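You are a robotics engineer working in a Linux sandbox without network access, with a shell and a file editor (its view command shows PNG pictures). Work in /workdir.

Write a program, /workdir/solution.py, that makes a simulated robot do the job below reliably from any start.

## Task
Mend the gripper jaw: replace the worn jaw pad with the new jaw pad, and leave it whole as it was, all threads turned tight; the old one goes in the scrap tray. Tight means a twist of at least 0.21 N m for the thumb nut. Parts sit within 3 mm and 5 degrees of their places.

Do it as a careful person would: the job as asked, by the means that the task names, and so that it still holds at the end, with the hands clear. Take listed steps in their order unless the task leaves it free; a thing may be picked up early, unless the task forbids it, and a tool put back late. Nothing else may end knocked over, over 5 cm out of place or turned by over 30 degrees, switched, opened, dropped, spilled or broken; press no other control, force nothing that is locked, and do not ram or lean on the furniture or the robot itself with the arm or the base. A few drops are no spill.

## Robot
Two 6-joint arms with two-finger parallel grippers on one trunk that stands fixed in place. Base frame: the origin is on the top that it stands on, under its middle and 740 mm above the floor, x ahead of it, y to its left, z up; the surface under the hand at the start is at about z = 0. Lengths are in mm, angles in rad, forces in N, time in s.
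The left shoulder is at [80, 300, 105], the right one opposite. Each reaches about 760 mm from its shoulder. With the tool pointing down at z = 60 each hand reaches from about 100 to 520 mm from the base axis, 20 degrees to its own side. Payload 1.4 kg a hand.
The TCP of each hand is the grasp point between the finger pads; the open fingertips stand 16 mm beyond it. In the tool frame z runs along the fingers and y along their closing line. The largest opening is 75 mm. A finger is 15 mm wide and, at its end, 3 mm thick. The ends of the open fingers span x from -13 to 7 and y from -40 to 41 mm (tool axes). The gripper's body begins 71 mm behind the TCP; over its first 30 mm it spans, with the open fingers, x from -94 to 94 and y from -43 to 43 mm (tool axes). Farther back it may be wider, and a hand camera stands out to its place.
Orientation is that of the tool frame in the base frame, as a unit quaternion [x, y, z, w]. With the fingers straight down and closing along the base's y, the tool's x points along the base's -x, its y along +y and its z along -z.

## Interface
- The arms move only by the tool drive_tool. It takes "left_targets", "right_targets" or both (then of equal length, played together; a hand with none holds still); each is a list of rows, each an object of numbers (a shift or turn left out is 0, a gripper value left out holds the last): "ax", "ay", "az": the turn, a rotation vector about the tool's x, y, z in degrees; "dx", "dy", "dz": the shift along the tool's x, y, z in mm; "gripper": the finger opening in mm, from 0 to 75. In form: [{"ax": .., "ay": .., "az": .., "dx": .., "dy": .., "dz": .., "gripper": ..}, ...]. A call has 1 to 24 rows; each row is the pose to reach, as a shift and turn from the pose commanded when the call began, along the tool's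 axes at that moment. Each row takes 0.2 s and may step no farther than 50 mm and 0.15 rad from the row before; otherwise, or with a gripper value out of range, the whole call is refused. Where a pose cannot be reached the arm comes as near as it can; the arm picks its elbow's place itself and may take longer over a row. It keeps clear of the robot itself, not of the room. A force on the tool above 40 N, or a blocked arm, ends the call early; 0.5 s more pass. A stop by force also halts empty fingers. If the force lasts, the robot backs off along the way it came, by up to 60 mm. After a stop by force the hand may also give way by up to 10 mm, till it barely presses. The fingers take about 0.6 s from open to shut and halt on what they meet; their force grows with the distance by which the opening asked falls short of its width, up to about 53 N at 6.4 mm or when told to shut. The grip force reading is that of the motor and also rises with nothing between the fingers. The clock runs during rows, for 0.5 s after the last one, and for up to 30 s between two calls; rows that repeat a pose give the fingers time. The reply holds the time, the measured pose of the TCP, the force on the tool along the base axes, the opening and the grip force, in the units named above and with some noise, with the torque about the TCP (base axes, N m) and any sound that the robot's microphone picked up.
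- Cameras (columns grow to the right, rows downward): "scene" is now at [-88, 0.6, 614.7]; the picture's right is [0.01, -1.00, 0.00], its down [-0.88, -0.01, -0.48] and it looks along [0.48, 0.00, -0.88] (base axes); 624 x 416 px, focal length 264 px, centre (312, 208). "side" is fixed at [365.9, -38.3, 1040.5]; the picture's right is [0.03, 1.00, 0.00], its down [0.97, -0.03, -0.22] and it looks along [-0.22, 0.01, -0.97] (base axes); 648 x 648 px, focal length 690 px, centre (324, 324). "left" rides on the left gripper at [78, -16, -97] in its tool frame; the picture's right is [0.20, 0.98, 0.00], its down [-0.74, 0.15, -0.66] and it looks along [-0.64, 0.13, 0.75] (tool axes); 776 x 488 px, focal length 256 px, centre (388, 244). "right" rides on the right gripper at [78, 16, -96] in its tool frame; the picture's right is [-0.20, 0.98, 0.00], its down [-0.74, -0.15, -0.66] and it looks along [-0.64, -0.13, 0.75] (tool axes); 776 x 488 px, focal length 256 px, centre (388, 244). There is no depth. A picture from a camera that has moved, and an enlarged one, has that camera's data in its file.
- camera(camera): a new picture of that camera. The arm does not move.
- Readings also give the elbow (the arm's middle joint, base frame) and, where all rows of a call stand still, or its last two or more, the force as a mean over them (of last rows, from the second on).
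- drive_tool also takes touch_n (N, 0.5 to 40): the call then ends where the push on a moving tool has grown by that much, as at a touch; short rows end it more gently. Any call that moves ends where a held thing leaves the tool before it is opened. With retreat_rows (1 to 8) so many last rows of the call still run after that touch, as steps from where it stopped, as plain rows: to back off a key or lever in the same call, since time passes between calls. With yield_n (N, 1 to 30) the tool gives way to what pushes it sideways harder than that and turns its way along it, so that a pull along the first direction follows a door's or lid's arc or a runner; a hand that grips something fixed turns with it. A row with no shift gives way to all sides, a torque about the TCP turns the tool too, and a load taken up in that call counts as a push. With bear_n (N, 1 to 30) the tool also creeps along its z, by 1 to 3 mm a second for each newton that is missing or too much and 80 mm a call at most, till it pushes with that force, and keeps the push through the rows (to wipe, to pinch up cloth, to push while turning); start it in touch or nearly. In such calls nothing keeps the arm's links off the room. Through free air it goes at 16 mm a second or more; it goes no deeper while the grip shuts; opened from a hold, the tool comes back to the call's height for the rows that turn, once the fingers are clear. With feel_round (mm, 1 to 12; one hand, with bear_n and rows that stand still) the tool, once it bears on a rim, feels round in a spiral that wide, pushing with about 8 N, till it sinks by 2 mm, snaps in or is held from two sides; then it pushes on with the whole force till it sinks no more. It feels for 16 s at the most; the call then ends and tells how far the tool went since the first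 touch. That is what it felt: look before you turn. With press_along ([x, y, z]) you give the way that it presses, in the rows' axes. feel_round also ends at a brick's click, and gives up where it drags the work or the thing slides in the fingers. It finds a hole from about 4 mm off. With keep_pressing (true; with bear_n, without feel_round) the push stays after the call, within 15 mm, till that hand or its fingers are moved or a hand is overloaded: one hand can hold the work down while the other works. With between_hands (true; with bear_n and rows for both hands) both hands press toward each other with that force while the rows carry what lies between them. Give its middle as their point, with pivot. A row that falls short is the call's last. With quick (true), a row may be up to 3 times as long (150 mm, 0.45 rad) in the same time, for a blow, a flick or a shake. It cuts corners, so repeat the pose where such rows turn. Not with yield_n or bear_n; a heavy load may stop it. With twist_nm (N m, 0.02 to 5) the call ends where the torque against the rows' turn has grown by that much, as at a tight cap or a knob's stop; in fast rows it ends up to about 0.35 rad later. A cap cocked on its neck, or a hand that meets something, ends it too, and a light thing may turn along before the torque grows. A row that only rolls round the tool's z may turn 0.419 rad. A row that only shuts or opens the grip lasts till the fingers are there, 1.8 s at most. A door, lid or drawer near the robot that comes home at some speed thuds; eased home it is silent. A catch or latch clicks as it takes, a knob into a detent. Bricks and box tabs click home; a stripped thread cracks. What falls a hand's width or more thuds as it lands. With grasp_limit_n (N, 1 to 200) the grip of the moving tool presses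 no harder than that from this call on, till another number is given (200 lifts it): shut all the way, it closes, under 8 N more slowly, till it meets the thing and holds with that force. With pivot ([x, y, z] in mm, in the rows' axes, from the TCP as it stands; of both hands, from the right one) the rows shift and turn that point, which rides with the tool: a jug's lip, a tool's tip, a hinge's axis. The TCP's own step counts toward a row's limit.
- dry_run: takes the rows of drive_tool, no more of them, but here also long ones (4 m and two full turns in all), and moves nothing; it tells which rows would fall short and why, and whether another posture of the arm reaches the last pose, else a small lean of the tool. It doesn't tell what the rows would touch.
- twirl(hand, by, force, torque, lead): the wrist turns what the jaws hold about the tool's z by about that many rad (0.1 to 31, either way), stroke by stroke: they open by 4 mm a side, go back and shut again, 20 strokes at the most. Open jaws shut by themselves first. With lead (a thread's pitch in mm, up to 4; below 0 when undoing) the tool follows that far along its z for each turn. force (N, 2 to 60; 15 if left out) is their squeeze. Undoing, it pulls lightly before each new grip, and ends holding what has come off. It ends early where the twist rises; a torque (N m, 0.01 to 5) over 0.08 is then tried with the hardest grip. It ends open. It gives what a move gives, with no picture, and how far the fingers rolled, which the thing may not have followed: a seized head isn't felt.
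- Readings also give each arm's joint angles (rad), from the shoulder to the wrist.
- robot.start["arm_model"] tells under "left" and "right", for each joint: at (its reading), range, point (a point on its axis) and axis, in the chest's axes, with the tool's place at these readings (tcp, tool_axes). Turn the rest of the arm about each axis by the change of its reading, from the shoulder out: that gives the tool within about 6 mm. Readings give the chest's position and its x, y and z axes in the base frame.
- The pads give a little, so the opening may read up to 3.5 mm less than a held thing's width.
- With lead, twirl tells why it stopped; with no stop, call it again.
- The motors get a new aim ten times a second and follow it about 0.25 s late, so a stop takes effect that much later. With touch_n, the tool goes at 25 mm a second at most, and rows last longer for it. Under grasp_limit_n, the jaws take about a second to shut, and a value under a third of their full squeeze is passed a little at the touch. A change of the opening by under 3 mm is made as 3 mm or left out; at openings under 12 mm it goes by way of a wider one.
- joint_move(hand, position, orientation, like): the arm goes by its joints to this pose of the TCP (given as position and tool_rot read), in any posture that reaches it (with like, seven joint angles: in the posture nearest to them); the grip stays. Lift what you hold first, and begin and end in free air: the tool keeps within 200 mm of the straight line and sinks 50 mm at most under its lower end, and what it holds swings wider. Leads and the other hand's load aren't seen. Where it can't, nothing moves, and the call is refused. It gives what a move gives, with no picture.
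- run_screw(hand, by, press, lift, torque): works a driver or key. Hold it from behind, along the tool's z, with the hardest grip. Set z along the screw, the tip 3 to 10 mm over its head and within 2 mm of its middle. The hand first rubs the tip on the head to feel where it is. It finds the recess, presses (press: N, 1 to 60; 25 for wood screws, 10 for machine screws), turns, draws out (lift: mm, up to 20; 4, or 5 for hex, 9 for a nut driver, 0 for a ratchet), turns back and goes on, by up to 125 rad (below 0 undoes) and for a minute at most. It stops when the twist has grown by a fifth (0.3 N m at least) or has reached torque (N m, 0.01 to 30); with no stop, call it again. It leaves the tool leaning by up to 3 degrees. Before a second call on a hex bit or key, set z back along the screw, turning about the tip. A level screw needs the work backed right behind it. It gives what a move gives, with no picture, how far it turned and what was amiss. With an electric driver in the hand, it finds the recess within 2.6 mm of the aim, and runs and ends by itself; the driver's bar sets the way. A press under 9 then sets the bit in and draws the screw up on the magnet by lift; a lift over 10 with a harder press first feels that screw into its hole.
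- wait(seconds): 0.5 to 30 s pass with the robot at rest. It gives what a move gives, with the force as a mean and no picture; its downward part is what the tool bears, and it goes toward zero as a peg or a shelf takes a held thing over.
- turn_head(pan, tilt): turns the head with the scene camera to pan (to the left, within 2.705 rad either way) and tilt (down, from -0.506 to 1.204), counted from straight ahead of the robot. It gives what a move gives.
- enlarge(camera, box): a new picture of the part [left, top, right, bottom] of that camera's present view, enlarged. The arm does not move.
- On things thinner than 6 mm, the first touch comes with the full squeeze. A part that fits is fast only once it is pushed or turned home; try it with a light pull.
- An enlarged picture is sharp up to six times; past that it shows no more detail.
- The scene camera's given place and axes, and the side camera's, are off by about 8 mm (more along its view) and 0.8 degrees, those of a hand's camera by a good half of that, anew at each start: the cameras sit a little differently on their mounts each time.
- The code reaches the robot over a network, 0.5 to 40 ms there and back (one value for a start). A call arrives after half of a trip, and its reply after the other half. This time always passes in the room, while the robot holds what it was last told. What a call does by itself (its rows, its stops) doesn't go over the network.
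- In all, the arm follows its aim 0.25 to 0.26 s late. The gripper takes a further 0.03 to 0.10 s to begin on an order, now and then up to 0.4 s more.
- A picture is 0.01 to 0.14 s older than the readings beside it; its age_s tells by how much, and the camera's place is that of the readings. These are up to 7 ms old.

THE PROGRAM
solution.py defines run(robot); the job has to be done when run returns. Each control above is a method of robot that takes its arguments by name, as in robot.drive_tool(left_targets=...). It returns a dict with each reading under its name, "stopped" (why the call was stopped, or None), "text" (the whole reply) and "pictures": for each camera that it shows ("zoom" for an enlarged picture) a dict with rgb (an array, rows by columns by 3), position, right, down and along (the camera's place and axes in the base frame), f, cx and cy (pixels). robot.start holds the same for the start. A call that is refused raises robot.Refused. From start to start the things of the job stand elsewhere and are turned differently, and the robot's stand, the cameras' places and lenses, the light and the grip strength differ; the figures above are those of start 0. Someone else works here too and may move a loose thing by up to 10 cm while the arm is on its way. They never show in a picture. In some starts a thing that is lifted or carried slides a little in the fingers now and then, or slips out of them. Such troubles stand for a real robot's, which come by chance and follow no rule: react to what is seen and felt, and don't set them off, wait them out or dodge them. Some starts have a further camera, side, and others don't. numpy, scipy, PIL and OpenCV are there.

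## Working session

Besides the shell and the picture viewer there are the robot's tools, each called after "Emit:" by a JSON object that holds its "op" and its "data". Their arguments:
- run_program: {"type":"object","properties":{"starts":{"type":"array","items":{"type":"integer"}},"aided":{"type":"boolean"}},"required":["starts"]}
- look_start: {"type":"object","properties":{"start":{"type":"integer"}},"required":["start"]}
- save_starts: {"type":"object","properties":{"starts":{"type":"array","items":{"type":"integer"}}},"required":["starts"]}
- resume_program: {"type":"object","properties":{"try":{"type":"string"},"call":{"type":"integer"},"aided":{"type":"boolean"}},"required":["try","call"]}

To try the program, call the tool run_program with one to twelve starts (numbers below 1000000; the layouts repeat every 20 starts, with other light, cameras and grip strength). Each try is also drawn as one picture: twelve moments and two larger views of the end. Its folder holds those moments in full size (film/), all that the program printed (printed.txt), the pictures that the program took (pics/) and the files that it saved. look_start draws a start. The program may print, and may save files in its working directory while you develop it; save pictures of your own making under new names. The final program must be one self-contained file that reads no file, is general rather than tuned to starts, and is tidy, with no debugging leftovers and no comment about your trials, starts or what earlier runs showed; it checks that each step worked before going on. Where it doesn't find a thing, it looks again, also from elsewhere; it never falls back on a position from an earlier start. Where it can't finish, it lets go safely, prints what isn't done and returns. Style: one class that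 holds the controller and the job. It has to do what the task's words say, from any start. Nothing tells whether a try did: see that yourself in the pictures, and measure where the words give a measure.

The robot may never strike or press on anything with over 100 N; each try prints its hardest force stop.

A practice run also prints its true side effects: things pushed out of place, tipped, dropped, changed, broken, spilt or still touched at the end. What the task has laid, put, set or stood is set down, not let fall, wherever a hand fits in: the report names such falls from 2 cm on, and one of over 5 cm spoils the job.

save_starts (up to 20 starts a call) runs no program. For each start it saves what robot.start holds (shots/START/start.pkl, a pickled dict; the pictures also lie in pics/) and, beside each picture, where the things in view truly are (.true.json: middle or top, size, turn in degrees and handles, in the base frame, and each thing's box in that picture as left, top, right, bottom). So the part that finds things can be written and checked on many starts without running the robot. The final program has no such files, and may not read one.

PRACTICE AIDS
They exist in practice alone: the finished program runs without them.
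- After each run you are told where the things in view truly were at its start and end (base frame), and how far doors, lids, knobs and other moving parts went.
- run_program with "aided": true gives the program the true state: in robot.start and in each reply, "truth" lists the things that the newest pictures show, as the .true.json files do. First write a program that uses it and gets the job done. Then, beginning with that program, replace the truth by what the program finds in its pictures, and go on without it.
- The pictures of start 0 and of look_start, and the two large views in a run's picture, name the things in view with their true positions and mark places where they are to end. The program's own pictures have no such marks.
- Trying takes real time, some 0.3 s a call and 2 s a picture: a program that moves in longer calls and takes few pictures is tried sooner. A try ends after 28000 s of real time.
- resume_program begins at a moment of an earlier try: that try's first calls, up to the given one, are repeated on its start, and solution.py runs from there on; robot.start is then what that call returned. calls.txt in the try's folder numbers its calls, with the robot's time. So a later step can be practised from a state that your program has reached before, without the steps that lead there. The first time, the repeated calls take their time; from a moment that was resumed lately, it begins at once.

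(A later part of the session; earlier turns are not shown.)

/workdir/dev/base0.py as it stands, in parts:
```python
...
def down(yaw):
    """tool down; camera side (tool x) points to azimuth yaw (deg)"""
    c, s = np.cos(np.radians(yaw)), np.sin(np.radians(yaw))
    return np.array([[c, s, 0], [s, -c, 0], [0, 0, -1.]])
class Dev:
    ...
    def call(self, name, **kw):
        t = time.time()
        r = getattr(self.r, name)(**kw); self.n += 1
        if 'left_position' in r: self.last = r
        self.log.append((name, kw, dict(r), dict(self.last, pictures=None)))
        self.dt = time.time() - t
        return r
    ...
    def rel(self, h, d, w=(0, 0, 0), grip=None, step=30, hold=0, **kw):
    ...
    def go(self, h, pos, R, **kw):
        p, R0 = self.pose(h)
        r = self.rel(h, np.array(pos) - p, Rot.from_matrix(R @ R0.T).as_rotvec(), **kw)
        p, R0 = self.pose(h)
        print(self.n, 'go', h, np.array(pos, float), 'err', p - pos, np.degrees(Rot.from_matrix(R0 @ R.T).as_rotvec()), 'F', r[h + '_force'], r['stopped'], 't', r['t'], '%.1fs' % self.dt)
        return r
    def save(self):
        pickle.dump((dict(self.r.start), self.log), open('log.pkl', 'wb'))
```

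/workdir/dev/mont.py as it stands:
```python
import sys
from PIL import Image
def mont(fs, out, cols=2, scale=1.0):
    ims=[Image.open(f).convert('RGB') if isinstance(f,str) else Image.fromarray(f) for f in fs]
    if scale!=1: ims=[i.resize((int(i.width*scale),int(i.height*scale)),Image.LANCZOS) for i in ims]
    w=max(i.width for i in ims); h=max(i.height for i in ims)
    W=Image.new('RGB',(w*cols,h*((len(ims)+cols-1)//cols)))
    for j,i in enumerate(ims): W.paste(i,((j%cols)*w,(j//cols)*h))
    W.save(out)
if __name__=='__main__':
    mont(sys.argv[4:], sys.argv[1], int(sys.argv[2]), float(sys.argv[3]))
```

View /tmp/a.png

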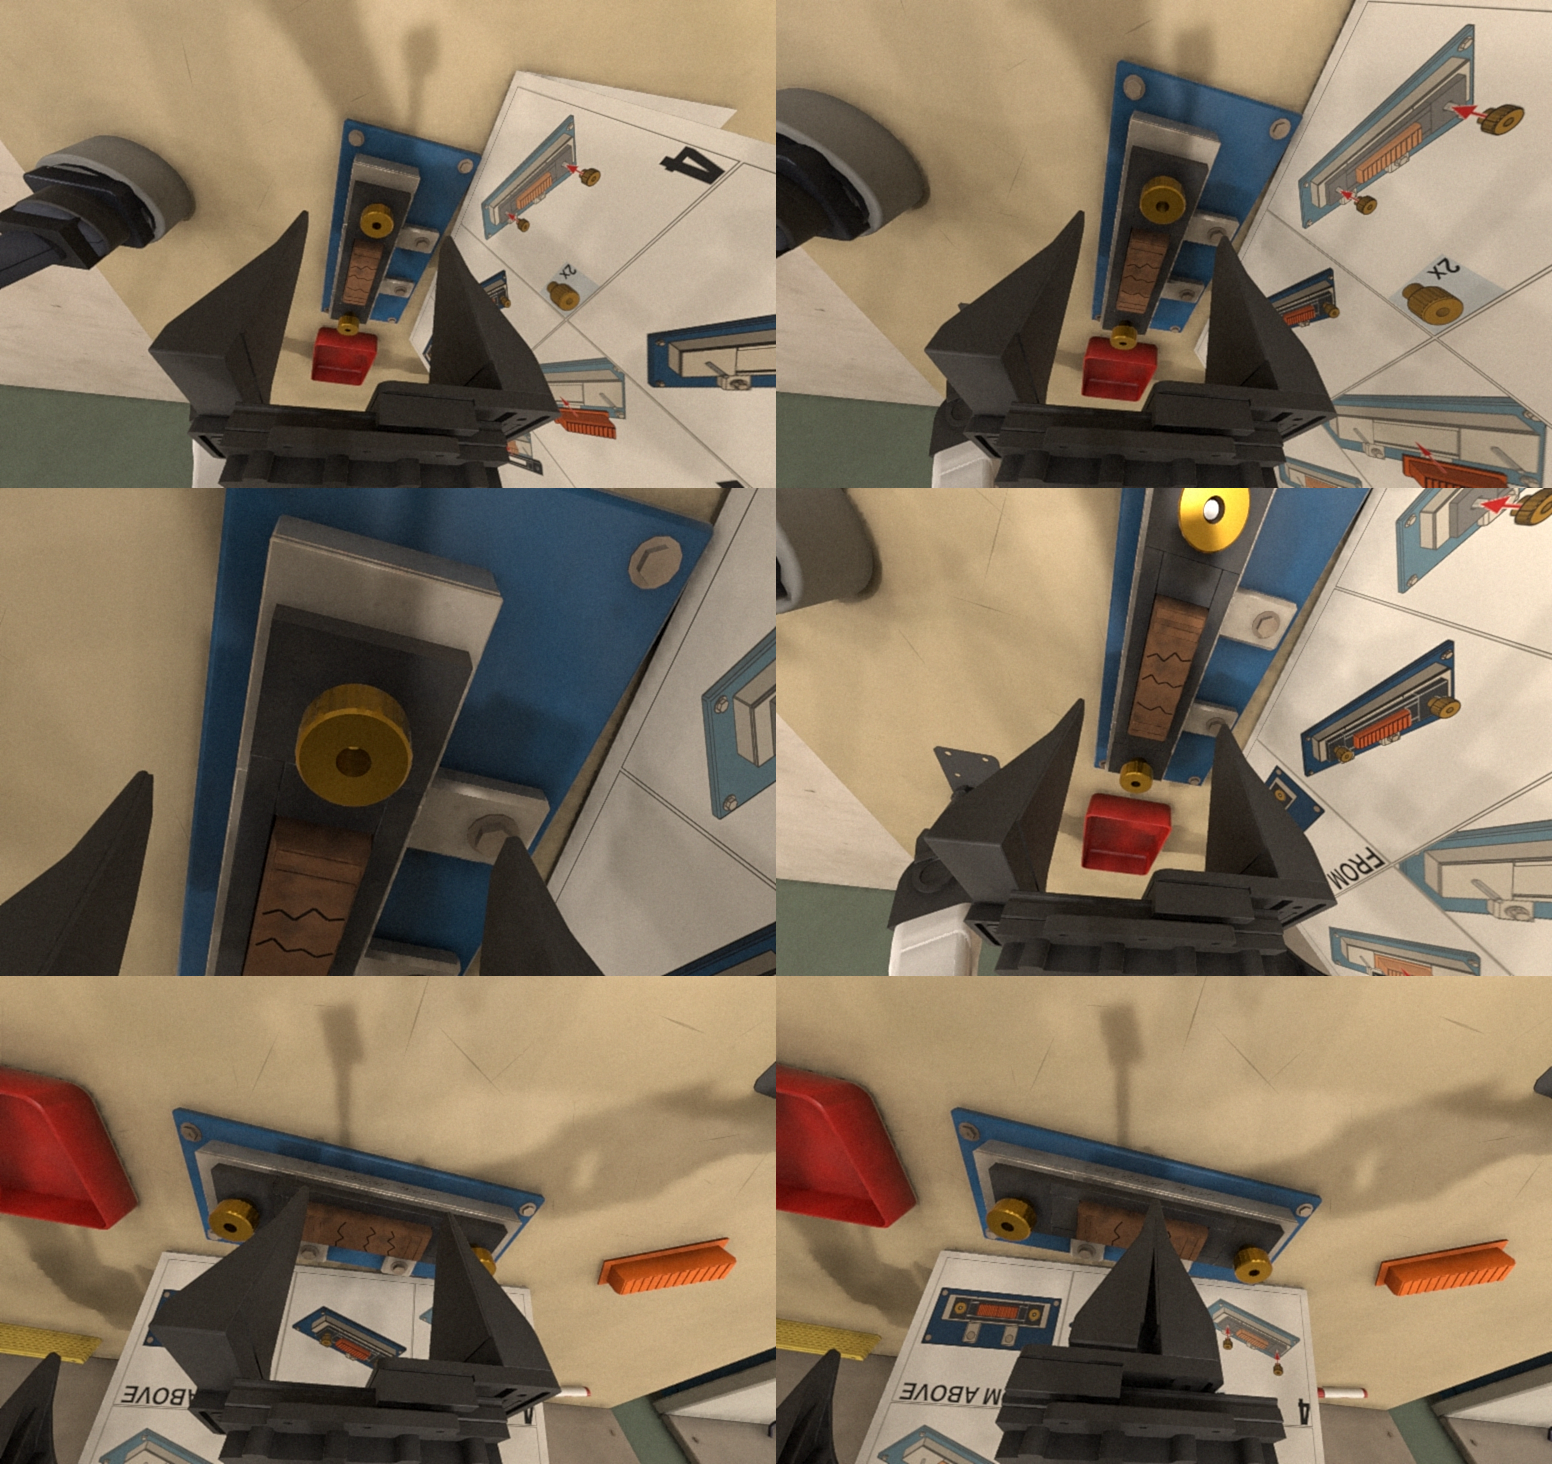

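```bash
cd /workdir; cat > dev/e2.py <<'E'
def run(robot):
    d = Dev(robot)
    d.go('right', [250, -296, 200], down(180))
    d.go('left', [250, 296, 200], down(180))
    d.go('left', [200, 420, 100], down(200))
    d.go('right', [180, -480, 100], down(140))
    for g in (75, 50, 28, 0):
        for h in ('left', 'right'):
            r = d.rel(h, [0, 0, 0], grip=g); print(r[h + '_gripper_width'], r[h + '_finger_force'])
            d.call('camera', camera=h)
            d.call('enlarge', camera=h, box=[268, 170, 508, 320])
    d.go('left', [250, 296, 200], down(180), grip=75)
    d.go('right', [250, -296, 200], down(180), grip=75)
    for h, s in (('left', 1), ('right', -1)):
        y0 = -30
        for pos, yaw in (([250, y0 + s * 90, 160], 90), ([250, y0 + s * 90, 100], 90), ([250, y0 + s * 90, 100], 120), ([250, y0 + s * 90, 100], 150),([250, y0 + s * 90, 100], 180), ([250, y0 + s * 90, 100], 210),
                         ([250, y0 + s * 90, 100], 150), ([250, y0 + s * 90, 100], 90), ([250, y0 + s * 90, 100], 60), ([250, y0, 100], 90), ([200, y0, 100], 130), ([150, y0, 100], 180), ([250, y0 - s * 90, 100], 90)):
            d.go(h, pos, down(s * yaw))
            d.call('camera', camera=h)
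            d.call('enlarge', camera=h, box=[208, 60, 568, 340])
        d.go(h, [250, s * 296, 200], down(180))
    d.call('camera', camera='scene')
    d.save()
E
cat dev/base0.py dev/e2.py > solution.py
```

```text
(no output)
```

Emit:
{"op": "run_program", "data": {"starts": [0,3], "aided": true}}

```text
start 0: the program ran to its end; ended at 72 s after 111 calls; force stops 0; side effects: none; picture: runs/004_start0/film.png
truly, at the start (base frame, mm): new jaw pad middle [252.0, 298.0, 13.0], turned -57.0 degrees; clamp frame middle [250.0, -30.0, 38.0], turned -90.0 degrees; thumb nut middle [250.0, 60.0, 55.0], turned -90.0 degrees; thumb nut middle [250.0, -120.0, 55.0], turned -90.0 degrees; worn jaw pad middle [250.0, -30.0, 42.0], turned -90.0 degrees; jaw scrap top [260.0, -320.0, 4.0], turned -90.0 degrees; scrap tray middle [260.0, -320.0, 18.0], turned -90.0 degrees; marker pen middle [620.0, 440.0, 9.0], turned -75.0 degrees; leaflet middle [455.0, 8.0, 133.0], turned -86.0 degrees; folding rule middle [620.0, -510.0, 17.0], turned -97.0 degrees
truly, at the end (base frame, mm): new jaw pad middle [252.0, 298.0, 13.0], turned -57.0 degrees; clamp frame middle [250.0, -30.0, 38.0], turned -90.0 degrees; thumb nut middle [250.0, 60.0, 55.0], turned -90.0 degrees; thumb nut middle [250.0, -120.0, 55.0], turned -90.0 degrees; worn jaw pad middle [250.0, -30.0, 42.0], turned -90.0 degrees; jaw scrap top [260.0, -320.0, 4.0], turned -90.0 degrees; scrap tray middle [260.0, -320.0, 18.0], turned -90.0 degrees; leaflet middle [455.0, 8.0, 133.0], turned -86.0 degrees
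one t 26.1 1.2s
46 go left [250.  60. 100.] err [-2.  -0.4  0. ] [ 0.14 -0.08  0.02] F [1.5, -1.3, 2.0] None t 27.6 1.1s
49 go left [250.  60. 100.] err [3.9 1.4 1.8] [-0.59 -0.43  1.04] F [3.5, -4.4, 2.8] None t 30.0 1.4s
52 go left [250.  60. 100.] err [-2.1 -0.5 -2.9] [ 0.65  0.32 -0.16] F [4.7, -5.1, 1.4] None t 32.4 1.3s
55 go left [250.  60. 100.] err [1.  1.2 0.3] [ 0.1   0.06 -0.1 ] F [0.0, 0.5, 0.3] None t 34.0 0.9s
58 go left [250. -30. 100.] err [-0.3 -0.7  2.3] [-0.89 -0.24 -0.32] F [3.2, -4.4, 2.4] None t 35.5 0.9s
61 go left [200. -30. 100.] err [ 0.2  0.2 -0.2] [0.76 0.28 0.1 ] F [2.4, -4.0, 1.7] None t 37.3 0.8s
64 go left [150. -30. 100.] err [-0.4  0.7 -1.5] [ 0.11  0.11 -0.11] F [1.6, -2.6, 1.4] None t 39.2 1.1s
67 go left [ 250. -120.  100.] err [-36.6  31.6   1.5] [-1.07 -0.25 31.59] F [-1.4, 2.4, -1.1] None t 41.6 1.1s
70 go left [250. 296. 200.] err [ -1.6 -82.9 -22.1] [  0.11  -0.57 -12.97] F [1.8, -1.0, 0.0] None t 44.5 1.4s
71 go right [ 250. -120.  160.] err [-2.3 -4.8  1.3] [-0.16  0.65 -0.49] F [-2.7, -4.2, -4.6] None t 47.9 1.9s
74 go right [ 250. -120.  100.] err [ 1.2  3.7 -0.4] [ 0.24 -0.08  0.16] F [0.2, 0.3, 1.2] None t 49.1 0.9s
77 go right [ 250. -120.  100.] err [-1.2  0.2 -1. ] [-0.08 -0.31  0.83] F [-0.5, -0.5, -1.3] None t 50.6 0.8s
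80 go right [ 250. -120.  100.] err [ 1.3  1.4 -0.3] [ 0.06 -0.22 -0.09] F [1.6, -0.5, 3.1] None t 52.2 1.1s
83 go right [ 250. -120.  100.] err [ 1.  -0.1  1.6] [-0.    0.23  0.11] F [1.0, 0.9, 0.1] None t 53.7 0.9s
86 go right [ 250. -120.  100.] err [-2.5 -0.5  0.1] [-0.32  0.56 -0.02] F [-1.9, -0.4, -1.2] None t 55.2 0.8s
89 go right [ 250. -120.  100.] err [ 1.2 -1.7  0.7] [ 0.09 -0.33 -1.04] F [1.4, 2.1, 0.2] None t 57.6 1.2s
92 go right [ 250. -120.  100.] err [ 0.6  1.  -1.1] [-0.24  0.24  0.16] F [-0.6, -0.6, -0.2] None t 59.9 1.1s
95 go right [ 250. -120.  100.] err [-0.1  0.6  0.1] [ 0.18 -0.37 -0.  ] F [1.7, 2.0, 0.3] None t 61.5 0.9s
98 go right [250. -30. 100.] err [ 0.5 -1.5  0.7] [ 0.49 -0.16  0.49] F [-1.7, -5.1, -3.3] None t 63.0 1.3s
101 go right [200. -30. 100.] err [-1.3  0.7 -0.1] [-0.66  0.33 -0.2 ] F [2.6, 1.4, 1.6] None t 64.8 0.8s
104 go right [150. -30. 100.] err [ 1.3 -1.2 -0.9] [-0.    0.23  0.34] F [-1.2, -4.1, -1.9] None t 66.7 1.0s
107 go right [250.  60. 100.] err [-45.8 -41.7   4.1] [  0.41  -0.08 -39.84] F [0.8, -1.1, 1.4] None t 68.9 1.0s
110 go right [ 250. -296.  200.] err [ -7.3  65.4 -23.4] [-0.34 -0.23 10.21] F [-1.4, -1.8, -3.6] None t 71.5 1.2s

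start 3: the program ran to its end; ended at 75 s after 111 calls; force stops 0; side effects: none; picture: runs/004_start3/film.png
truly, at the start (base frame, mm): new jaw pad middle [318.0, 277.0, 13.0], turned -13.0 degrees; clamp frame middle [250.0, -30.0, 38.0], turned -90.0 degrees; thumb nut middle [250.0, 60.0, 55.0], turned -90.0 degrees; thumb nut middle [250.0, -120.0, 55.0], turned -90.0 degrees; worn jaw pad middle [250.0, -30.0, 42.0], turned -90.0 degrees; jaw scrap top [260.0, -320.0, 4.0], turned -90.0 degrees; scrap tray middle [260.0, -320.0, 18.0], turned -90.0 degrees; marker pen middle [620.0, 440.0, 9.0], turned -75.0 degrees; leaflet middle [572.0, -55.0, 133.0], turned -84.0 degrees; folding rule middle [620.0, -510.0, 17.0], turned -97.0 degrees
truly, at the end (base frame, mm): new jaw pad middle [318.0, 277.0, 13.0], turned -13.0 degrees; clamp frame middle [250.0, -30.0, 38.0], turned -90.0 degrees; thumb nut middle [250.0, 60.0, 55.0], turned -90.0 degrees; thumb nut middle [250.0, -120.0, 55.0], turned -90.0 degrees; worn jaw pad middle [250.0, -30.0, 42.0], turned -90.0 degrees; jaw scrap top [260.0, -320.0, 4.0], turned -90.0 degrees; scrap tray middle [260.0, -320.0, 18.0], turned -90.0 degrees; leaflet middle [572.0, -55.0, 133.0], turned -84.0 degrees
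] None t 28.1 1.1s
46 go left [250.  60. 100.] err [ 0.8 -0.7  0.6] [-0.14  0.08  0.13] F [-0.2, -0.7, 0.6] None t 29.6 1.2s
49 go left [250.  60. 100.] err [0.9 1.3 0.6] [-0.2  -0.3   0.45] F [-4.2, 4.6, -3.1] None t 32.0 1.0s
52 go left [250.  60. 100.] err [-0.5 -0.2 -0.7] [0.49 0.32 0.  ] F [0.7, -1.0, 0.5] None t 34.4 1.1s
55 go left [250.  60. 100.] err [ 0.5  0.5 -0.3] [ 0.02 -0.26  0.  ] F [0.9, -0.5, 0.9] None t 36.1 0.7s
58 go left [250. -30. 100.] err [-0.9 -0.2  2.5] [-0.73 -0.24 -0.32] F [-3.6, 7.9, -3.3] None t 37.7 1.3s
61 go left [200. -30. 100.] err [ 0.3 -0.3 -2. ] [ 0.76  0.28 -0.31] F [2.6, -3.7, 1.2] None t 39.5 0.9s
64 go left [150. -30. 100.] err [-0.6 -0.6  0.3] [-0.11  0.11  0.34] F [2.5, -6.4, 2.2] None t 41.6 1.3s
67 go left [ 250. -120.  100.] err [-37.5  32.4   2.3] [-0.98 -0.16 31.08] F [-3.8, 10.4, -4.3] None t 44.0 1.1s
70 go left [250. 296. 200.] err [ -2.  -74.3 -22. ] [ -0.    -0.46 -11.25] F [-0.1, 0.4, -0.6] None t 47.0 1.9s
71 go right [ 250. -120.  160.] err [-0.8 -0.8 -0.6] [-0.24  0.57 -0.49] F [-1.4, -0.9, -2.7] None t 50.4 2.3s
74 go right [ 250. -120.  100.] err [1.6 4.  3.7] [ 0.49 -0.32 -0.  ] F [2.9, 3.2, 1.6] None t 51.4 0.6s
77 go right [ 250. -120.  100.] err [-2.  -2.3 -2.7] [-0.49  0.38  0.67] F [-2.5, -2.6, -0.9] None t 53.0 0.8s
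80 go right [ 250. -120.  100.] err [ 0.8  1.  -1.1] [-0.22 -0.06 -0.09] F [-0.7, -0.6, 0.0] None t 54.7 1.3s
83 go right [ 250. -120.  100.] err [ 0.4 -0.5  0.8] [ 0.23 -0.23 -0.11] F [1.3, 0.3, 0.4] None t 56.3 0.7s
86 go right [ 250. -120.  100.] err [-0.1  2.4 -0.3] [-0.11  0.03  0.34] F [2.1, 0.8, 1.0] None t 57.9 0.7s
89 go right [ 250. -120.  100.] err [-0.6 -3.4  0.5] [ 0.03 -0.11 -0.82] F [-3.6, -3.4, -3.1] None t 60.4 1.1s
92 go right [ 250. -120.  100.] err [ 1.5  1.5 -1.2] [-0.    0.16 -0.08] F [0.2, 0.6, 0.8] None t 62.8 1.3s
95 go right [ 250. -120.  100.] err [1.8 0.3 1. ] [ 0.26 -0.02 -0.1 ] F [3.5, 4.6, 0.8] None t 64.4 0.7s
98 go right [250. -30. 100.] err [-2.6 -0.1 -0.4] [0.32 0.   0.65] F [-2.7, -5.2, -2.0] None t 66.0 0.9s
101 go right [200. -30. 100.] err [-0.2  0.8 -1. ] [-0.66  0.07 -0.31] F [2.1, 1.7, 0.6] None t 67.9 0.8s
104 go right [150. -30. 100.] err [ 0.4 -2.   0.9] [ 0.   -0.23  0.34] F [-0.9, -2.2, -0.9] None t 69.9 0.9s
107 go right [250.  60. 100.] err [-37.2 -34.5   1.4] [  0.58  -0.08 -34.56] F [-2.1, -6.8, -3.4] None t 72.3 1.1s
110 go right [ 250. -296.  200.] err [ -5.5  63.6 -23.6] [-0.34 -0.23 10.78] F [2.2, 1.1, 0.0] None t 74.9 1.3s
```

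```bash
cd /workdir; cat > dev/load.py <<'E'
import pickle, numpy as np
from scipy.spatial.transform import Rotation as Rot
np.set_printoptions(precision=2, suppress=True, linewidth=170)
def pics(run):
    s,log=pickle.load(open(f'/workdir/runs/{run}/log.pkl','rb'))
    out=[]
    for i,(n,kw,r,last) in enumerate(log):
        for c,p in r['pictures'].items():
            p=dict(p); h=kw['camera']; p['cam']=h; p['zoom']=c=='zoom'; p['i']=i; p['last']=last; p['truth']=r.get('truth')
            if h in('left','right'):
                T=np.eye(4); T[:3,:3]=Rot.from_quat(last[h+'_tool_rot']).as_matrix(); T[:3,3]=last[h+'_position']; p['tool']=T; p['grip']=last[h+'_gripper_width']
            out.append(p)
    return out
E
cd dev; python3 -c "
from load import *; from mont import mont
P=pics('004_start3')
for i,p in enumerate(P[:18]):
    T=p['tool']; print(i,p['cam'],p['zoom'],p['grip'],p['f'],p['cx'],p['cy'],T[:3,:3].T@(p['position']-T[:3,3]), (T[:3,:3].T@np.array([p['right'],p['down'],p['along']]).T).T.round(4).tolist() if i<4 else '')
mont([P[i]['rgb'] for i in (1,3,9,11,13,15)],'/tmp/a.png')
"; ls -la /workdir/runs/004_start3; df -h /workdir
```

```text
0 left False 75.1 256.1 388.0 244.0 [ 78.11 -15.71 -96.09] [[0.2023, 0.9793, 0.0004], [-0.7395, 0.1529, -0.6556], [-0.642, 0.1323, 0.7551]]
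1 left True 75.1 828.1 388.0 240.8 [ 78.11 -15.71 -96.09] [[0.2023, 0.9793, 0.0004], [-0.7395, 0.1529, -0.6556], [-0.642, 0.1323, 0.7551]]
2 right False 75.1 256.1 388.0 244.0 [ 78.41  16.66 -95.86] [[-0.2035, 0.9791, 0.0013], [-0.7388, -0.1527, -0.6564], [-0.6426, -0.1346, 0.7543]]
3 right True 75.1 828.1 388.0 240.8 [ 78.41  16.66 -95.86] [[-0.2035, 0.9791, 0.0013], [-0.7388, -0.1527, -0.6564], [-0.6426, -0.1346, 0.7543]]
4 left False 50.0 256.1 388.0 244.0 [ 78.11 -15.96 -96.2 ] 
5 left True 50.0 828.1 388.0 240.8 [ 78.11 -15.96 -96.2 ] 
6 right False 50.0 256.1 388.0 244.0 [ 78.33  16.43 -95.72] 
7 right True 50.0 828.1 388.0 240.8 [ 78.33  16.43 -95.72] 
8 left False 28.1 256.1 388.0 244.0 [ 77.95 -16.03 -95.93] 
9 left True 28.1 828.1 388.0 240.8 [ 77.95 -16.03 -95.93] 
10 right False 28.1 256.1 388.0 244.0 [ 78.44  16.64 -95.75] 
11 right True 28.1 828.1 388.0 240.8 [ 78.38  16.57 -95.65] 
12 left False 0.0 256.1 388.0 244.0 [ 78.07 -16.06 -95.78] 
13 left True 0.0 828.1 388.0 240.8 [ 78.07 -16.06 -95.78] 
14 right False 0.0 256.1 388.0 244.0 [ 78.54  16.89 -95.63] 
15 right True 0.0 828.1 388.0 240.8 [ 78.54  16.89 -95.63] 
16 left False 74.7 256.1 388.0 244.0 [ 78.54 -16.05 -96.35] 
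17 left True 74.7 446.3 388.0 320.7 [ 77.95 -16.76 -96.15] 
total 82120
drwxr-xr-x 4 agent agent     4096 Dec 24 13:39 .
drwxr-xr-x 6 agent agent     4096 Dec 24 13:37 ..
-rw-r--r-- 1 agent agent     2079 Jan  1  1970 calls.txt
drwxr-xr-x 2 agent agent     4096 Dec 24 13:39 film
-rw-r--r-- 1 agent agent  1408890 Jan  1  1970 film.png
-rw-r--r-- 1 agent agent 82650604 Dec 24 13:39 log.pkl
drwxr-xr-x 2 agent agent     4096 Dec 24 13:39 pics
-rw-r--r-- 1 agent agent     3728 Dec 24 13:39 printed.txt
-rw-r--r-- 1 agent agent     3356 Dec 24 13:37 solution.py
Filesystem      Size  Used Avail Use% Mounted on
/dev/vda        252G  1.8G   80G   3% /
```

View /tmp/a.png

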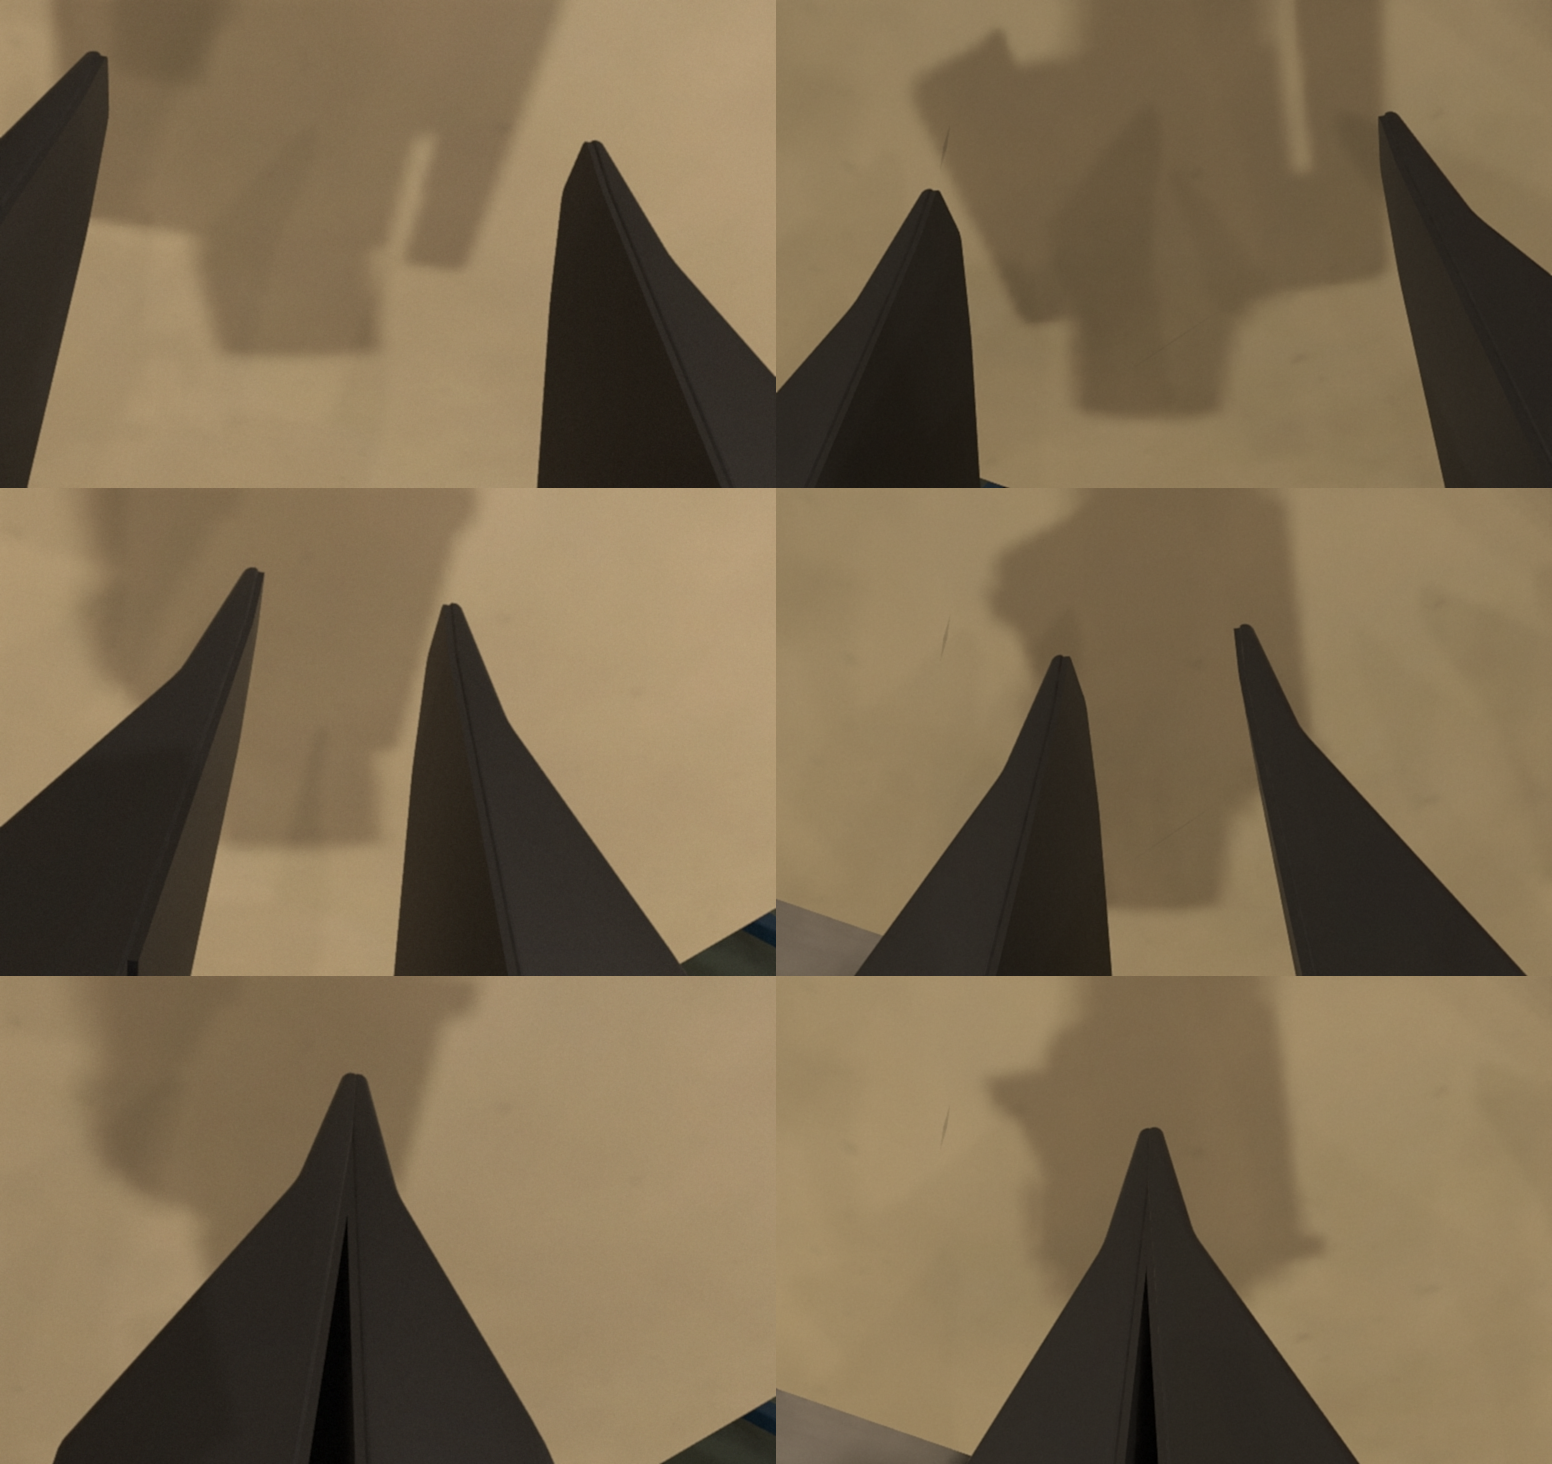

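```bash
cd /workdir/dev; cat > fing1.py <<'E'
from load import *
import cv2
from scipy.optimize import least_squares
NOM={'left':(np.array([78.1,-16.0,-96.1]),np.array([[0.2023,0.9793,0.0004],[-0.7395,0.1529,-0.6556],[-0.642,0.1323,0.7551]]))}
data=[]
cams={}
for run in ('004_start0','004_start3'):
    P=pics(run)
    for p in P[:16]:
        T=p['tool']; c=T[:3,:3].T@(p['position']-T[:3,3]); R=(T[:3,:3].T@np.array([p['right'],p['down'],p['along']]).T).T
        cams.setdefault((run,p['cam']),[]).append((c,R))
    for p in P[:16]:
        g=p['rgb'].astype(np.float32)
        data.append((run,p['cam'],p['grip'],p['f'],p['cx'],p['cy'],g[...,0],p['zoom']))
for k in cams:
    c=np.mean([a for a,b in cams[k]],0); R=Rot.from_matrix([b for a,b in cams[k]]).mean().as_matrix(); cams[k]=(c,R); print(k,c,R.round(4).tolist())
pickle.dump((data,cams),open('/tmp/fing.pkl','wb'))
# hand triangulation, start3 left, finger y>0
c,R=cams[('004_start3','left')]
def tri(obs,s):
    A=[];b=[]
    for g,u,v in obs:
        d=R.T@np.array([(u-388)/828.1,(v-240.8)/828.1,1]); d/=np.linalg.norm(d); o=c-np.array([0,s*g/2,0])
        M=np.eye(3)-np.outer(d,d); A.append(M); b.append(M@o)
    return np.linalg.lstsq(np.vstack(A),np.hstack(b),rcond=None)[0]
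print('near tip',tri([(75.1,583,143),(28.1,443,117)],1),tri([(75.1,108,57),(28.1,264,85)],-1))
print('far tip',tri([(75.1,563,190),(28.1,428,168)],1),tri([(75.1,108,116),(28.1,259,140)],-1))
print('knee',tri([(75.1,672,260),(28.1,508,232),(0,399,217)],1),tri([(28.1,182,180),(0,299,204)],-1))
print('top',tri([(75.1,598,141),(28.1,457,115),(0,362,99)],1),tri([(75.1,92,52),(28.1,249,80),(0,348,97)],-1))
E
python3 fing1.py; python3 -c "
from load import *; from mont import mont
P=pics('004_start3')
mont([P[i]['rgb'] for i in (0,12)],'/tmp/a.png')"
```

```text
('004_start0', 'left') [ 77.77 -16.02 -96.14] [[0.2031, 0.9792, -0.0012], [-0.7391, 0.1525, -0.6562], [-0.6423, 0.1342, 0.7546]]
('004_start0', 'right') [ 77.92  16.86 -95.74] [[-0.202, 0.9794, -0.0006], [-0.7394, -0.1529, -0.6557], [-0.6422, -0.132, 0.755]]
('004_start3', 'left') [ 78.06 -15.94 -96.  ] [[0.203, 0.9792, -0.0005], [-0.7393, 0.1529, -0.6558], [-0.6421, 0.1335, 0.7549]]
('004_start3', 'right') [ 78.42  16.64 -95.73] [[-0.2029, 0.9792, 0.0014], [-0.7388, -0.1521, -0.6566], [-0.6427, -0.1343, 0.7543]]
near tip [ 9.86 -6.88 16.14] [ 9.93 -7.24 16.23]
far tip [ 0.27 -7.02 15.55] [ 0.82 -6.86 14.27]
knee [ 12.36  -0.62 -13.52] [ 15.31 -13.78 -17.53]
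top [12.98 -6.12 12.27] [12.51 -8.8  12.66]
```

View /tmp/a.png

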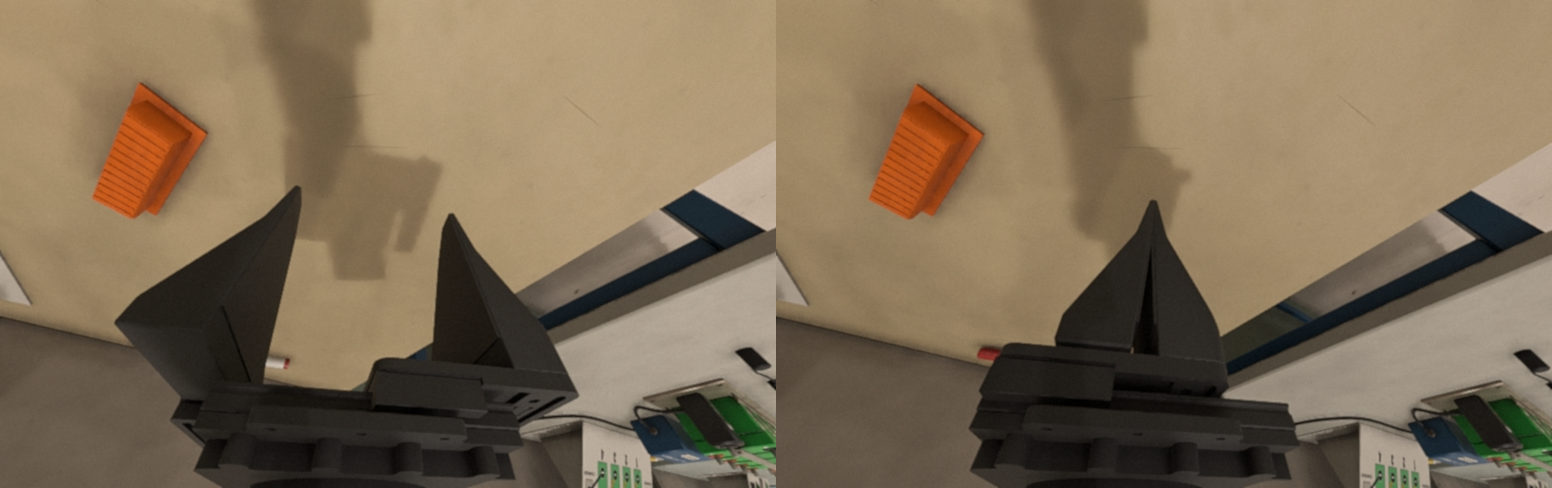

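```bash
cd /workdir/dev; cat > fing2.py <<'E'
from load import *
import cv2
from scipy.optimize import least_squares
from scipy.spatial import ConvexHull
data,cams=pickle.load(open('/tmp/fing.pkl','rb'))
from scipy.ndimage import map_coordinates, gaussian_filter
views=[]
for run,h,g,f,cx,cy,im,zoom in data:
    views.append(dict(key=(run,h),g=g,f=f,cx=cx,cy=cy,im=im,zoom=zoom))
for i in range(20):
    s=pickle.load(open(f'/workdir/shots/{i}/start.pkl','rb'))
    for h in('left','right'):
        p=s['pictures'][h]; T=Rot.from_quat(s[h+'_tool_rot']).as_matrix()
        key=(f'004_start{i}',h) if i in(0,3) else (i,h)
        if key not in cams: cams[key]=(T.T@(p['position']-s[h+'_position']),(T.T@np.array([p['right'],p['down'],p['along']]).T).T)
        views.append(dict(key=key,g=75.,f=p['f'],cx=p['cx'],cy=p['cy'],im=p['rgb'][...,0].astype(np.float32),zoom=False))
keys=list(cams)
for h in('left','right'):
    print(h,np.mean([cams[k][0] for k in keys if k[1]==h],0),np.std([cams[k][0] for k in keys if k[1]==h],0),Rot.from_matrix([cams[k][1] for k in keys if k[1]==h]).mean().as_matrix().round(4).tolist())
# vertices: N0,F0,O0,F1,K(nee),N1,F2,O2,N2
V=np.array([[7,0,16],[-3,0,16],[7,2.5,15],[-17,0,-5],[10,7,-15],[8,0,-15],[-45,0,-50],[10,28,-55],[8,0,-55]],float)
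HA=[0,1,2,3,4,5]; HB=[3,4,5,6,7,8]
def proj(X,v,off):
    c,R=cams[v['key']]; R=Rot.from_rotvec(off[3:]).as_matrix()@R
    Y=(X-c-off[:3])@R.T
    return Y[:,:2]/Y[:,2:]*v['f']+[v['cx'],v['cy']]
def verts(V,v,s): return (V+[0,v['g']/2,0])*[1,s,1]
def sil(V,v,off,s):
    U=proj(verts(V,v,s),v,off); out=[]
    polys=[np.array(H)[ConvexHull(U[H]).vertices] for H in(HA,HB)]
    Uo=proj(verts(V,v,-s),v,off); others=[Uo[np.array(H)[ConvexHull(Uo[H]).vertices]] for H in(HA,HB)]
    for k,pl in enumerate(polys):
        for a,b in zip(pl,np.roll(pl,-1)):
            if a>=6 and b>=6: continue
            d=U[b]-U[a]; L=np.linalg.norm(d); n=np.array([d[1],-d[0]])/L
            m=max(1,int(L/(8 if v['zoom'] else 5)))
            for t in (np.arange(m)+.5)/m:
                u=U[a]+t*d
                if (a>=6 and t<.3) or (b>=6 and t>.7): continue
                if not(12<u[0]<764 and 12<u[1]<476): continue
                q=tuple(map(float,u+n*1.5))
                if cv2.pointPolygonTest(U[polys[1-k]].astype(np.float32),q,False)>=0: continue
                if any(cv2.pointPolygonTest(o.astype(np.float32),q,True)>=-3 for o in others): continue
                out.append((s,a,b,t,*u,*n))
    return out
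def measure(V,v,off,L):
    S=np.array(sil(V,v,off,1)+sil(V,v,off,-1)); s=np.arange(-L,L+1)
    pts=S[:,None,4:6]+s[None,:,None]*S[:,None,6:8]
    if 'sm' not in v: v['sm']=gaussian_filter(v['im'],.8)
    pr=map_coordinates(v['sm'],[pts[...,1]-.5,pts[...,0]-.5],order=1,mode='nearest')
    g=np.zeros_like(pr); g[:,1:-1]=pr[:,2:]-pr[:,:-2]; dark=np.roll(pr,3,1)<85
    g2=g*dark
    k=np.clip(g2.argmax(1),2,2*L-2); i=np.arange(len(S)); a,b,c=g[i,k-1],g[i,k],g[i,k+1]
    d=s[k]+np.clip(.5*(a-c)/np.minimum(a-2*b+c,-1e-3),-1,1); ok=g2[i,k]>15
    return S[ok],(S[:,4:6]+d[:,None]*S[:,6:8])[ok]
def res(V,v,off,S,Q):
    r=np.zeros(len(S))
    for s in(1,-1):
        m=S[:,0]==s; U=proj(verts(V,v,s),v,off); A=U[S[m,1].astype(int)]; B=U[S[m,2].astype(int)]; d=B-A; d/=np.linalg.norm(d,axis=1)[:,None]
        r[m]=(Q[m]-A)[:,0]*d[:,1]-(Q[m]-A)[:,1]*d[:,0]
    return r
O=np.zeros((len(keys),6)); O[keys.index(('004_start3','left')),:3]=[-3,7,0]
V0=V.copy()
for it,L in enumerate([22,16,12,8,5,4,3]):
    M=[measure(V,v,O[keys.index(v['key'])],int(L*(2.5 if v['zoom'] else 1))) for v in views]
    sc=max(.4,L/5)
    for gn in range(4):
        n=27+O.size; H=np.zeros((n,n)); b=np.zeros(n); rr=[]
        for v,(S,Q) in zip(views,M):
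            k=keys.index(v['key']); r=res(V,v,O[k],S,Q); J=[]; idx=list(range(27))+list(range(27+6*k,33+6*k))
            for j in range(27):
                W=V.copy(); W.flat[j]+=1e-3; J.append((res(W,v,O[k],S,Q)-r)/1e-3)
            for j in range(6):
                o=O[k].copy(); o[j]+=1e-5; J.append((res(V,v,o,S,Q)-r)/1e-5)
            J=np.array(J).T; sg=sc*(2 if v['zoom'] else 1); w=1/(1+(r/sg)**2)/sg**2/4
            H[np.ix_(idx,idx)]+=J.T@(J*w[:,None]); b[idx]-=J.T@(w*r); rr.append(np.median(abs(r)))
        pv=np.full((9,3),1/8.**2); pv[[0,1],1]=1e4; pv[[3,5,6,8],1]=1/1.5**2; pv[6:,2]=1
        pw=np.r_[pv.ravel(),np.tile([1/3.**2]*3+[1/.005**2]*3,len(keys))]
        x=np.r_[(V-V0).ravel(),O.ravel()]
        dx=np.linalg.solve(H+np.diag(pw),b-pw*x); V+=dx[:27].reshape(9,3); O+=dx[27:].reshape(-1,6)
    print(L,np.round(np.percentile(rr,[10,50,90,100]),2))
print(V.round(1).tolist()); print(O[:4,:3],np.degrees(O[:4,3:])); print(O[:,:3].mean(0),O[:,:3].std(0),np.degrees(O[:,3:]).std(0), abs(O[:,:3]).max(0))
pickle.dump((V,keys,O,cams),open('/tmp/fing_fit.pkl','wb'))
from mont import mont
ims=[]
for j in (17,25,16,40):
    v=views[j]; im=cv2.cvtColor(np.clip(v['im']*1.3,0,255).astype(np.uint8),cv2.COLOR_GRAY2RGB); off=O[keys.index(v['key'])]
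    for s in(1,-1):
        U=proj(verts(V,v,s),v,off)
        for Hh in(HA,HB): cv2.polylines(im,[((U[np.array(Hh)[ConvexHull(U[Hh]).vertices]]-.5)*16).astype(np.int32)],True,(255,0,0),1,cv2.LINE_AA,4)
    ims.append(im)
mont(ims,'/tmp/a.png')
E
time python3 fing2.py
```

```text
left [ 78.27 -16.3  -96.02] [0.35 0.36 0.15] [[0.2029, 0.9792, -0.0001], [-0.7384, 0.153, -0.6567], [-0.6431, 0.1333, 0.7541]]
right [ 78.12  16.14 -95.61] [0.46 0.5  0.32] [[-0.2028, 0.9792, 0.0005], [-0.7386, -0.1526, -0.6566], [-0.6429, -0.1336, 0.7542]]
22 [0.36 0.82 1.9  2.84]
16 [0.22 0.6  1.39 2.74]
12 [0.14 0.41 1.22 2.35]
8 [0.15 0.37 1.09 2.09]
5 [0.12 0.21 0.84 2.06]
4 [0.08 0.16 1.39 4.32]
3 [0.07 0.13 1.13 5.38]
[[5.4, 0.0, 16.0], [-4.5, 0.0, 16.0], [6.3, 2.5, 16.2], [-15.2, -0.1, 4.5], [6.3, 8.0, -14.8], [6.0, -0.2, 7.7], [-62.6, 2.8, -49.7], [7.6, 24.2, -55.0], [-1.3, 2.0, -55.0]]
[[ 8.27  4.22  1.29]
 [-0.7  -1.01 -3.36]
 [-4.46  7.58  0.95]
 [ 4.96  1.02 -2.61]] [[-0.35  0.21  0.5 ]
 [ 0.53 -0.05 -0.36]
 [ 0.19  0.24  0.04]
 [-0.2  -0.34  0.12]]
[ 0.13  0.93 -0.18] [4.41 2.64 5.05] [0.15 0.12 0.23] [ 9.72  7.58 10.24]
real	0m7.839s
user	0m7.539s
sys	0m0.308s
```

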